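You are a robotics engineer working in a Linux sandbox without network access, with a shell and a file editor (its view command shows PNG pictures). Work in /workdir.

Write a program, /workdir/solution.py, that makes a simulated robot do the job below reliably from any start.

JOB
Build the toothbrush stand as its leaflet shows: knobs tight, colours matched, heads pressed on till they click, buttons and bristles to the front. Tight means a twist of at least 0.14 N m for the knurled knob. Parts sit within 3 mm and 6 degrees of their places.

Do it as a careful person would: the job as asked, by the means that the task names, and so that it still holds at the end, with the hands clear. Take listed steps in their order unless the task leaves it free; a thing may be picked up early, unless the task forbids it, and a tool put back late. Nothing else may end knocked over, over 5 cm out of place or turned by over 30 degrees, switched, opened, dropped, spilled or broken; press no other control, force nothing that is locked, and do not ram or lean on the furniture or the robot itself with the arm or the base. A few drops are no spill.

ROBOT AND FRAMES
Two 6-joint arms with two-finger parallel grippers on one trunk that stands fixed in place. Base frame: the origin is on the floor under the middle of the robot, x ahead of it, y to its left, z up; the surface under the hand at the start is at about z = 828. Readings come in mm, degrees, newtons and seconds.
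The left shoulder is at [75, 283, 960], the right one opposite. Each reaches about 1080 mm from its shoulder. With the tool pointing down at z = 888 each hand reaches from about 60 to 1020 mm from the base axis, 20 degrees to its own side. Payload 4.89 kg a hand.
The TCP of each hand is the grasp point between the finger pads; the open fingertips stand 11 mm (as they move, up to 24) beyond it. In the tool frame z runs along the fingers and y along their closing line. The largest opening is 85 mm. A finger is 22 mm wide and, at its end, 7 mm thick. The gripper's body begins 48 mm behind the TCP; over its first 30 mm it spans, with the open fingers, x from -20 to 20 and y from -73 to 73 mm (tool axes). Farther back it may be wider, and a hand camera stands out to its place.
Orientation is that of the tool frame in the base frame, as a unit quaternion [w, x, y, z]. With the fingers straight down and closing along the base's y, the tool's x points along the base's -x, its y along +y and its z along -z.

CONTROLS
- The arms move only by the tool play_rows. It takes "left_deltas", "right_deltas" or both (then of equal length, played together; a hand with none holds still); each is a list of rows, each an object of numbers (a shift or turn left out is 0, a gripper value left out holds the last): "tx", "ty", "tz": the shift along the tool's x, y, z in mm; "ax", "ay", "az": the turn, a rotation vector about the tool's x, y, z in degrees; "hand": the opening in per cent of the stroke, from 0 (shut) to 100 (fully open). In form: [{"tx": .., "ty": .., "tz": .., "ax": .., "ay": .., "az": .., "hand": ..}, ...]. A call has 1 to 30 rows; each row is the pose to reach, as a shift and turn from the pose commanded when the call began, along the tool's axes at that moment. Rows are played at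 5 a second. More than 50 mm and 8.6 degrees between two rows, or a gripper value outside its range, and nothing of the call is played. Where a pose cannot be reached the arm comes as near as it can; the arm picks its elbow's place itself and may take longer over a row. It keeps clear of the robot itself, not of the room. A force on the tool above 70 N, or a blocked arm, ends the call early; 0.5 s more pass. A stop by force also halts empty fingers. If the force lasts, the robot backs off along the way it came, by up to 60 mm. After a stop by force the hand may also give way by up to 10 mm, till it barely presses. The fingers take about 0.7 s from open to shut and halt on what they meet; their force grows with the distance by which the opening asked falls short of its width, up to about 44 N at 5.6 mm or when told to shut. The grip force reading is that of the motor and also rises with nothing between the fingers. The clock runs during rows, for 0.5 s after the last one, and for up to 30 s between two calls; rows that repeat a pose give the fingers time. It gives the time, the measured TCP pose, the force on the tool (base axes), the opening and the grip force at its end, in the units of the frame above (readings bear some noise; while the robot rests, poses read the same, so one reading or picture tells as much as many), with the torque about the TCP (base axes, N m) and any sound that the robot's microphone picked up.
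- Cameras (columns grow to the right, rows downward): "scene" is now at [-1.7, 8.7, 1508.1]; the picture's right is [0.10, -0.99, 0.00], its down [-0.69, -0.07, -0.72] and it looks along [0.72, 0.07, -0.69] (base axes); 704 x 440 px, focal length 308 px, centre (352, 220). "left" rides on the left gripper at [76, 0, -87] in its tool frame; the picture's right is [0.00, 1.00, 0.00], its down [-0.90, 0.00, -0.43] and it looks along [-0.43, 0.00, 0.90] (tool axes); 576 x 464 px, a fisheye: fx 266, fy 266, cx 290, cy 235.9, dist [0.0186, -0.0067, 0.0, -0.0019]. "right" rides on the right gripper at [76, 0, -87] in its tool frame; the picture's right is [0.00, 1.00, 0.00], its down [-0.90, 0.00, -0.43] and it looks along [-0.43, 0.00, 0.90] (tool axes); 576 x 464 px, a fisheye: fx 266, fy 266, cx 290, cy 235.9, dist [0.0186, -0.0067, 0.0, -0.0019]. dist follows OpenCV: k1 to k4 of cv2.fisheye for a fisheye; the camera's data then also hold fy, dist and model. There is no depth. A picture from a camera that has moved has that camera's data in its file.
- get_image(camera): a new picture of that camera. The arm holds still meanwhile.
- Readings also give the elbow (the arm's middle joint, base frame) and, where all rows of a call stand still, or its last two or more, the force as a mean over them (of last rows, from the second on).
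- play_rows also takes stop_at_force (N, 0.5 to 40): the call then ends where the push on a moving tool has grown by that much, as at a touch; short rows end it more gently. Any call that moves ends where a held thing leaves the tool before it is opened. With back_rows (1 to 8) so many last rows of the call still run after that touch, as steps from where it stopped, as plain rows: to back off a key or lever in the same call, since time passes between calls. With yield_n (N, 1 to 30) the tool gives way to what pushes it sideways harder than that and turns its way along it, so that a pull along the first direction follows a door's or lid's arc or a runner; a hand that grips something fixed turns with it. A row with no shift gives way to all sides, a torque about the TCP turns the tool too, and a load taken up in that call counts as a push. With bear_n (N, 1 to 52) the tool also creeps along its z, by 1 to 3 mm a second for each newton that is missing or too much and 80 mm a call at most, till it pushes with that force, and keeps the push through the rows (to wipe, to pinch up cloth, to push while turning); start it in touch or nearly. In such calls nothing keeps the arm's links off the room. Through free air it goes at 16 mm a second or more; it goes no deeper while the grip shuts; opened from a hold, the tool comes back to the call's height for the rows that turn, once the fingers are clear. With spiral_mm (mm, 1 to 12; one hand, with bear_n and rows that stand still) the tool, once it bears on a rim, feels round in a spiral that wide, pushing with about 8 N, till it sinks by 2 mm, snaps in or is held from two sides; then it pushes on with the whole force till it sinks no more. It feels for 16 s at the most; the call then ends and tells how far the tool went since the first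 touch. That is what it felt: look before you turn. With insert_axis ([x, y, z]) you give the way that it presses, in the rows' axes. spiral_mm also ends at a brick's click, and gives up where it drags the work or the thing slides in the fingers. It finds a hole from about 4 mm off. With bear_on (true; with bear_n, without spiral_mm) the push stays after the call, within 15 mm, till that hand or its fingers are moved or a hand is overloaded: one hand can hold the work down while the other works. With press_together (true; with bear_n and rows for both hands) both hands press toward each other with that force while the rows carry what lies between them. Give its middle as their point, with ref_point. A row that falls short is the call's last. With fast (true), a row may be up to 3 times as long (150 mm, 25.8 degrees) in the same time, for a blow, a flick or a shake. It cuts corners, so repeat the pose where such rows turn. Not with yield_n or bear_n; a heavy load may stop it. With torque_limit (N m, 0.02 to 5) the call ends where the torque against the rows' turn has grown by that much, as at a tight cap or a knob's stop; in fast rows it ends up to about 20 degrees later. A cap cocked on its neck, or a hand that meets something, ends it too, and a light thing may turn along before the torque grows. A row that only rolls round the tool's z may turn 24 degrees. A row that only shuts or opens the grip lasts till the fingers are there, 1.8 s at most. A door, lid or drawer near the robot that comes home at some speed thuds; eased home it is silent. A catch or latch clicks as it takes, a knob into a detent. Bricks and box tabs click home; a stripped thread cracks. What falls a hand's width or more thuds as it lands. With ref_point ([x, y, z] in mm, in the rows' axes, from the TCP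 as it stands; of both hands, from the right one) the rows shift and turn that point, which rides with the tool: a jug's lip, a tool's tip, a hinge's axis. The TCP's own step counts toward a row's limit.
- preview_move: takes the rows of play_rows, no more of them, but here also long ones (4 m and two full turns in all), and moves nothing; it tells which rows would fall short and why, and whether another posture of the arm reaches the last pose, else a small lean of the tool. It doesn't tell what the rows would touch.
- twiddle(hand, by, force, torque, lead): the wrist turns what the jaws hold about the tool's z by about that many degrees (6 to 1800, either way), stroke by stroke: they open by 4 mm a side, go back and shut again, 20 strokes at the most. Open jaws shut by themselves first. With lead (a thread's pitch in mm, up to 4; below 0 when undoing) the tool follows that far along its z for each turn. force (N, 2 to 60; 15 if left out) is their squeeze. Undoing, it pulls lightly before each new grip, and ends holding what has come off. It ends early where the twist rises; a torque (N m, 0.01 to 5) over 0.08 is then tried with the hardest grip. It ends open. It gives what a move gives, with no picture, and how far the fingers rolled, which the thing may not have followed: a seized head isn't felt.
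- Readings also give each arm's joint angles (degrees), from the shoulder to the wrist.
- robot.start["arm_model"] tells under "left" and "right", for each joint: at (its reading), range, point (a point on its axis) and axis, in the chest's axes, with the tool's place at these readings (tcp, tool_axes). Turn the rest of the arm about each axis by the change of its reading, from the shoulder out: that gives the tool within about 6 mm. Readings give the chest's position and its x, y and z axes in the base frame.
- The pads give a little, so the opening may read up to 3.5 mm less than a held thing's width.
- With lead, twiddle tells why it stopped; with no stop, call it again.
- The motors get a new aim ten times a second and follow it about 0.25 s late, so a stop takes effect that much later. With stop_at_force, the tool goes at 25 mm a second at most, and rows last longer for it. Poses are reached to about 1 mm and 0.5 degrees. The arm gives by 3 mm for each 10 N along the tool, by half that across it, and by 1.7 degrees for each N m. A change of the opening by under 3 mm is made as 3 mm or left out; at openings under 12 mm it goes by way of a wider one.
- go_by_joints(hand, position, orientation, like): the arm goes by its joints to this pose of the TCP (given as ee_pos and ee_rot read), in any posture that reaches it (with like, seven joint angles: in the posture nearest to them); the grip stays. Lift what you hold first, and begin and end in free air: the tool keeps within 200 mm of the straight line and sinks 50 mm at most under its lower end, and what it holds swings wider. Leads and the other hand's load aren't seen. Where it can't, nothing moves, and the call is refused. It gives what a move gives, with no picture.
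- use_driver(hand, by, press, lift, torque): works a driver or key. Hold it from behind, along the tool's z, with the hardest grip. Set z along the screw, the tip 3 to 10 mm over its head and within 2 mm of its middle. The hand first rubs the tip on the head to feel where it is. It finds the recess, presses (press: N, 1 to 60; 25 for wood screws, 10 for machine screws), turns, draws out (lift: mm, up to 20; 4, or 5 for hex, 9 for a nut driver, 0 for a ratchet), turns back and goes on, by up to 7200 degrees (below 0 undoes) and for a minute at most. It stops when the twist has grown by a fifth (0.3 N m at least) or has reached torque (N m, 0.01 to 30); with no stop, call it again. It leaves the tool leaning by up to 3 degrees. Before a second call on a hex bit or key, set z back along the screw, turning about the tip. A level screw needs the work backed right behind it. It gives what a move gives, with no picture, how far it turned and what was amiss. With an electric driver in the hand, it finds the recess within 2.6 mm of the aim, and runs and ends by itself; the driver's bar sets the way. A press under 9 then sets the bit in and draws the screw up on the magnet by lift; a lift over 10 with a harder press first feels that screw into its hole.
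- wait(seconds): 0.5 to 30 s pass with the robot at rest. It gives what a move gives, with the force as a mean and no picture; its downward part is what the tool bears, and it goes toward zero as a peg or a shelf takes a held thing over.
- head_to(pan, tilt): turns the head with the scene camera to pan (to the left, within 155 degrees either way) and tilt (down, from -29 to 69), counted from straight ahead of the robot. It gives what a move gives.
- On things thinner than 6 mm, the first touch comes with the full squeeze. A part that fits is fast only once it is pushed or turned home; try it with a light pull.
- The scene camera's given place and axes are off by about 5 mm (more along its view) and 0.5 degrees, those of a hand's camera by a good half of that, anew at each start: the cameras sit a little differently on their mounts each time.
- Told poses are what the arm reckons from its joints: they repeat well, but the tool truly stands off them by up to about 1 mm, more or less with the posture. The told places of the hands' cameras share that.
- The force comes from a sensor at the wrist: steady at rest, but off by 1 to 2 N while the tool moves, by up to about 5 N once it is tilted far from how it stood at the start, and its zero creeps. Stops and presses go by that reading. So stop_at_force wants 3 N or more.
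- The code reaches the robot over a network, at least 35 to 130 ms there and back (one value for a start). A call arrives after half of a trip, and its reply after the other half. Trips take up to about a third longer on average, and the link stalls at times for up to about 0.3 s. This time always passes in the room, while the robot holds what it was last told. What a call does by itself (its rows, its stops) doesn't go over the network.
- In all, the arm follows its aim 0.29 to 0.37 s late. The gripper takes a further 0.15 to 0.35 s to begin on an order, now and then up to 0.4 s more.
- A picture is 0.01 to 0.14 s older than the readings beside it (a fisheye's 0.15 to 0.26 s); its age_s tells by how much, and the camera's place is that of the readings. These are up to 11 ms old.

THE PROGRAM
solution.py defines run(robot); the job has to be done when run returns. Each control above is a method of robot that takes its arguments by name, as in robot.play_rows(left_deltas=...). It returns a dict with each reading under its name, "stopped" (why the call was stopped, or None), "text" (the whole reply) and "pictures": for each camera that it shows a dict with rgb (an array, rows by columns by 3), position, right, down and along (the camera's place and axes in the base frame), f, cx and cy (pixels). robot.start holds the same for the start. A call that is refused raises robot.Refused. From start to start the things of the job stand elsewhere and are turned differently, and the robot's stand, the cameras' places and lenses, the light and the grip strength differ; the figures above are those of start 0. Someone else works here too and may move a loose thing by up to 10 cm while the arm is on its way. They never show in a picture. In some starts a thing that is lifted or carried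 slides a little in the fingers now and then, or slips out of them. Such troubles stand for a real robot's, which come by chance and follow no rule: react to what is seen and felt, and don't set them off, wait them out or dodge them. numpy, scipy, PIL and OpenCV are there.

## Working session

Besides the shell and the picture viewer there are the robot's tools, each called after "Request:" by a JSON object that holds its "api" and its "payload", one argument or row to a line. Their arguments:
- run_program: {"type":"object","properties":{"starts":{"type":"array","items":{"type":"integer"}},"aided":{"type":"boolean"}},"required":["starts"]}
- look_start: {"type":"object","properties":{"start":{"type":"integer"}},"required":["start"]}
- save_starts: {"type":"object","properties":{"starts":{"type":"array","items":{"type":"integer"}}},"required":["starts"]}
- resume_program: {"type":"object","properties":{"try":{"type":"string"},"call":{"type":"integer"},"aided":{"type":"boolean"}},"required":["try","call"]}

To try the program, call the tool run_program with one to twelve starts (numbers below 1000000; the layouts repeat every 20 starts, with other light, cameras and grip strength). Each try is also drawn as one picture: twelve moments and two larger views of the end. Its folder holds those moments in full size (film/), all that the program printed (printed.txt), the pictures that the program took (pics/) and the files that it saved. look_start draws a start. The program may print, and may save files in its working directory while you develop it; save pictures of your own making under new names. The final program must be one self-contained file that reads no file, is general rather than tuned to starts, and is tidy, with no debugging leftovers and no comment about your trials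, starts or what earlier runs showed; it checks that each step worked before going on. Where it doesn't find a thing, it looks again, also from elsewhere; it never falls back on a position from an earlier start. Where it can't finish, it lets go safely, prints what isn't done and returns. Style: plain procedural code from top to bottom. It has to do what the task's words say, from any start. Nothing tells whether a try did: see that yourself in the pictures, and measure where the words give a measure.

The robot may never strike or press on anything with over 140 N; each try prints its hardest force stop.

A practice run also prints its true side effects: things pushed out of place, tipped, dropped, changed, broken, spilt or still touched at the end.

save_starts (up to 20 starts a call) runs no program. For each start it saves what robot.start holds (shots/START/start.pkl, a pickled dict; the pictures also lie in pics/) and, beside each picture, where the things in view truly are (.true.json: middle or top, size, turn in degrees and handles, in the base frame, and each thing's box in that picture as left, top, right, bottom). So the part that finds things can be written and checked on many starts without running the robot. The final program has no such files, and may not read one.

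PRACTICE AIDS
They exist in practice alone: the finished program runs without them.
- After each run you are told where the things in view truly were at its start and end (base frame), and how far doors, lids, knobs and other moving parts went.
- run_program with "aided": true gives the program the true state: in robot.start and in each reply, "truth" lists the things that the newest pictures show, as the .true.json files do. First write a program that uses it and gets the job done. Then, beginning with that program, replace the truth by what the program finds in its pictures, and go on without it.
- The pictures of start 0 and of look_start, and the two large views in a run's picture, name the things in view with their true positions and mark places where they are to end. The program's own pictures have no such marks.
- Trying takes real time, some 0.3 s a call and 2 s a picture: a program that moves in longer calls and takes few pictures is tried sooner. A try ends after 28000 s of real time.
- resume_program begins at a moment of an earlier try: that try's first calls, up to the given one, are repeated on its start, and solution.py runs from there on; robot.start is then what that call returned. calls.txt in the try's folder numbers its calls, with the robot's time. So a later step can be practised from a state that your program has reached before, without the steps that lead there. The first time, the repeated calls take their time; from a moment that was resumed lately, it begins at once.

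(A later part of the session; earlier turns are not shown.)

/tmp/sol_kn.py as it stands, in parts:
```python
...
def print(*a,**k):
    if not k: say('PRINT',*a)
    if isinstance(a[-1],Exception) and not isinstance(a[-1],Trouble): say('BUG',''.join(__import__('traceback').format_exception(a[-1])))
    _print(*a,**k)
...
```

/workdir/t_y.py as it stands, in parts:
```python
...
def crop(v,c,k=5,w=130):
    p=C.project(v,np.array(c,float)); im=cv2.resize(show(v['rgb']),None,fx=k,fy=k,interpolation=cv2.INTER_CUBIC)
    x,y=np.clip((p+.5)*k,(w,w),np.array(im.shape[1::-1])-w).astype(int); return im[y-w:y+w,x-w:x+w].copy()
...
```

```bash
cd /workdir && cat > t_final2.py <<'E'
import numpy as np
# start: base yaw, spacers, plate, beaker, handles b,p,g,o (x,y,yaw), knobs, heads b,p,g,o
D={
420:(-86,[(651,220),(664,8)],(657,114,-87),(667,-44),[(653,182,-86),(656,136,-87),(659,92,-87),(661,46,-87)],[(664,9),(651,220)],[(651,182,-87),(654,136,-87),(657,92,-87),(660,46,-86)]),
421:(-98,[(689,-46),(719,164)],(704,59,-98),(682,-98),[(713,125,-98),(707,81,-98),(700,36,-98),(694,-8,-98)],[(689,-46),(719,164)],[(711,126,-98),(705,81,-99),(698,37,-98),(692,-8,-98)]),
422:(-89,[(775,166),(779,-46)],(777,60,-89),(781,-98),[(776,127,-89),(777,83,-88),(778,38,-88),(779,-8,-86)],[(780,-46),(774,166)],[(774,127,-88),(775,83,-89),(776,38,-89),(777,-8,-88)]),
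423:(-100,[(687,223),(653,14)],(670,118,-99),(643,-39),[(680,185,-99),(674,140,-100),(667,96,-99),(659,51,-99)],[(652,14),(687,223)],[(678,185,-99),(672,141,-99),(665,96,-100),(657,52,-99)]),
424:(-97,[(830,-134),(856,76)],(843,-28,-97),(824,-186),[(851,38,-96),(846,-7,-97),(841,-51,-97),(835,-96,-97)],[(830,-134),(856,77)],[(849,39,-97),(844,-6,-97),(839,-51,-97),(833,-96,-97)]),
425:(81,[(742,-59),(776,150)],(759,45,-99),(785,202),[(748,-21,81),(755,23,81),(764,68,80),(770,112,81)],[(742,-59),(777,150)],[(750,-21,81),(757,23,81),(765,68,81),(772,112,81)]),
426:(61,[(750,99),(648,-87)],(699,6,-119),(776,145),[(667,-53,61),(689,-14,62),(710,26,61),(731,66,62)],[(649,-86),(750,100)],[(669,-54,61),(690,-15,62),(711,25,62),(733,65,62)]),
427:(-95,[(666,169),(647,-43)],(657,63,-95),(643,-95),[(663,130,-96),(660,85,-95),(655,40,-95),(652,-4,-95)],[(648,-42),(666,169)],[(661,130,-95),(658,86,-96),(654,41,-95),(650,-4,-95)]),
428:(-87,[(652,130),(661,-82)],(656,25,-87),(663,-134),[(654,93,-90),(655,47,-85),(657,3,-88),(660,-42,-88)],[(661,-81),(652,131)],[(652,93,-87),(654,47,-88),(655,3,-87),(658,-42,-87)]),
429:(-91,[(678,174),(675,-38)],(677,67,-91),(673,-91),[(679,135,-89),(678,90,-91),(677,45,-91),(676,0,-91)],[(675,-38),(679,174)],[(677,135,-91),(676,90,-91),(675,45,-91),(674,0,-91)]),
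430:(-90,[(697,230),(696,18)],(696,124,-90),(696,-35),[(696,191,-91),(697,146,-90),(696,101,-90),(696,56,-90)],[(696,18),(697,230)],[(695,191,-91),(695,146,-90),(695,101,-90),(695,56,-90)]),
431:(-92,[(771,-100),(779,112)],(775,6,-92),(769,-153),[(777,73,-93),(777,28,-92),(774,-16,-92),(772,-62,-93)],[(772,-100),(779,112)],[(775,73,-92),(775,28,-92),(773,-16,-92),(771,-62,-92)]),
432:(-84,[(648,-40),(628,171)],(638,66,-85),(654,-92),[(632,133,-84),(636,89,-85),(640,44,-84),(644,-1,-85)],[(648,-40),(628,171)],[(630,133,-85),(634,89,-85),(639,44,-85),(643,-1,-85)]),
433:(-86,[(728,263),(744,51)],(737,157,-86),(747,-1),[(731,224,-86),(735,179,-86),(738,134,-86),(740,89,-85)],[(744,52),(728,263)],[(729,224,-86),(733,179,-86),(736,134,-86),(739,89,-86)]),
434:(-101,[(654,-37),(693,171)],(673,67,-101),(643,-89),[(686,133,-101),(678,89,-100),(669,45,-101),(661,1,-101)],[(654,-37),(693,171)],[(684,134,-101),(676,89,-101),(667,46,-101),(659,1,-101)]),
435:(-87,[(682,-42),(671,170)],(677,63,-87),(686,-95),[(673,131,-87),(676,87,-88),(678,40,-87),(681,-4,-87)],[(683,-42),(671,170)],[(671,131,-87),(674,87,-86),(676,40,-87),(679,-5,-87)]),
436:(-87,[(745,-47),(733,164)],(738,58,-87),(748,-100),[(735,125,-87),(737,80,-87),(740,36,-87),(743,-9,-87)],[(745,-48),(733,164)],[(733,125,-87),(735,80,-87),(738,36,-87),(741,-9,-87)]),
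437:(128,[(742,-95),(613,73)],(678,-11,-52),(580,115),[(718,-64,126),(691,-28,125),(663,8,124),(636,43,128)],[(742,-95),(613,73)],[(720,-63,128),(692,-27,128),(665,9,128),(637,44,128)]),
438:(101,[(754,-163),(715,46)],(735,-58,-79),(705,98),[(747,-124,100),(739,-80,101),(730,-36,100),(721,8,101)],[(754,-163),(715,46)],[(749,-124,101),(741,-79,101),(732,-35,100),(723,9,101)]),
439:(-89,[(754,228),(759,15)],(757,121,-89),(759,-37),[(754,189,-89),(756,144,-89),(757,99,-89),(758,54,-89)],[(758,16),(754,228)],[(752,188,-89),(754,144,-89),(755,99,-89),(756,53,-89)]),
}
w=lambda a:(a+180)%360-180
for s,(b,sp,pl,bk,ha,kn,he) in D.items():
    k=np.array(kn,float); mid=k.mean(0); a=np.radians(b); u=np.array([np.cos(a),np.sin(a)])
    d=k[0]-k[1]; d/=np.linalg.norm(d); u=d*np.sign(d@u); v=np.array([-u[1],u[0]])
    e=lambda p,al,ac=0:np.linalg.norm(np.array(p[:2])-mid-al*u-ac*v)
    disc=(-67.5,-22.5,22.5,67.5)
    print(s,'spacer %.1f'%max(min(e(p,106),e(p,-106)) for p in sp),'plate %.1f'%e(pl,0),'beaker %.1f'%e(bk,159),
      'handle %.1f'%max(e(p,x) for p,x in zip(ha,disc)),'head %.1f'%max(e(p,x,-1.8) for p,x in zip(he,disc)),
      'yaw %d'%max(abs(w(p[2]-b)) for p in ha+he))
E
python3 t_final2.py; md5sum solution.py runs/05[67]_*/solution.py | cut -c1-32 | sort | uniq -c; grep -c twiddle runs/05[67]_*/calls.txt | cut -d: -f2 | tr '\n' ' '; python3 - <<'E'
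from PIL import Image, ImageDraw
import glob
o=Image.new('RGB',(400*4,250*5))
for i,d in enumerate(sorted(glob.glob('runs/05[67]_start*'))):
    im=Image.open(sorted(glob.glob(d+'/film/*'))[-1]).convert('RGB'); W,H=im.size
    import numpy as np
    a=np.asarray(im).astype(int); m=(a[...,2]>140)&(a[...,0]<60)&(a[...,1]<90); m[:,:int(.3*W)]=0; m[:,int(.7*W):]=0
    ys,xs=np.nonzero(m); cx,cy=(np.median(xs),np.median(ys)) if len(xs) else (W/2,H/2)
    w=0.2*W; h=w*250/400
    t=im.crop([int(cx-w),int(cy-h),int(cx+w),int(cy+h)]).resize((400,250),Image.LANCZOS); ImageDraw.Draw(t).text((4,4),d[-3:],fill='yellow')
    o.paste(t,(i%4*400,i//4*250))
o.save('v/final_ends.png')
E
```

```text
420 spacer 0.7 plate 0.7 beaker 0.3 handle 1.3 head 1.0 yaw 1
421 spacer 0.1 plate 0.0 beaker 0.6 handle 1.1 head 1.0 yaw 1
422 spacer 1.0 plate 0.0 beaker 1.1 handle 1.0 head 0.8 yaw 3
423 spacer 1.0 plate 0.7 beaker 0.7 handle 1.3 head 1.2 yaw 1
424 spacer 0.7 plate 0.5 beaker 0.5 handle 0.9 head 0.7 yaw 1
425 spacer 1.0 plate 0.7 beaker 0.8 handle 0.8 head 0.6 yaw 1
426 spacer 1.2 plate 1.1 beaker 1.8 handle 1.2 head 1.4 yaw 1
427 spacer 1.3 plate 0.5 beaker 0.5 handle 1.4 head 0.9 yaw 1
428 spacer 1.1 plate 0.5 beaker 0.3 handle 0.8 head 0.9 yaw 3
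429 spacer 1.0 plate 1.0 beaker 1.0 handle 0.9 head 0.7 yaw 2
430 spacer 0.0 plate 0.5 beaker 0.2 handle 1.0 head 0.8 yaw 1
431 spacer 1.0 plate 0.5 beaker 1.3 handle 1.4 head 1.1 yaw 1
432 spacer 0.0 plate 0.5 beaker 1.3 handle 1.1 head 1.3 yaw 1
433 spacer 0.8 plate 1.1 beaker 1.0 handle 1.6 head 1.1 yaw 1
434 spacer 0.2 plate 0.5 beaker 1.2 handle 0.4 head 1.0 yaw 1
435 spacer 1.0 plate 1.0 beaker 0.3 handle 1.6 head 1.5 yaw 1
436 spacer 0.8 plate 1.0 beaker 0.7 handle 0.9 head 1.0 yaw 0
437 spacer 0.1 plate 0.5 beaker 0.7 handle 1.4 head 1.1 yaw 4
438 spacer 0.3 plate 0.7 beaker 0.4 handle 1.1 head 1.4 yaw 1
439 spacer 1.4 plate 1.4 beaker 0.0 handle 0.9 head 1.7 yaw 0
     21 6dedbcfc11b4865fcda27e320a804387
2 2 2 2 2 2 2 2 2 2 2 2 2 2 2 2 2 2 2 2 
```

View /workdir/v/final_ends.png

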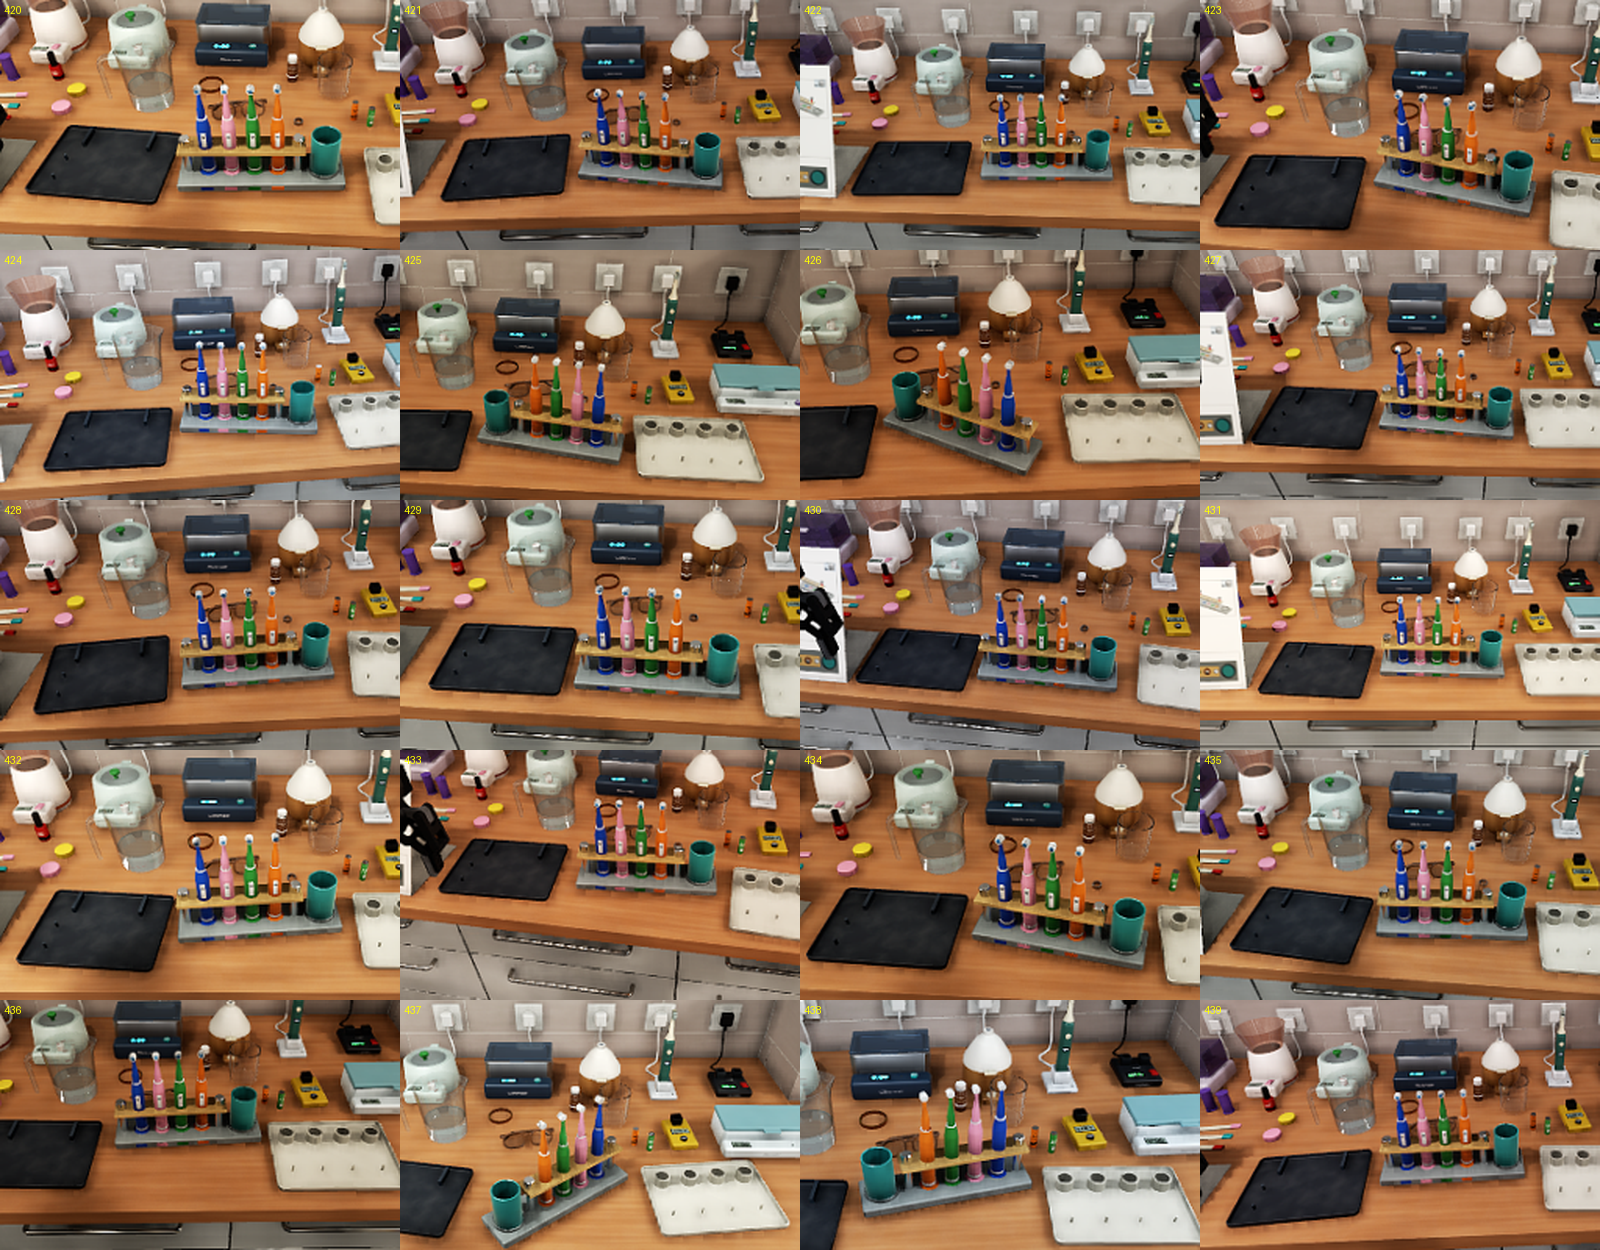

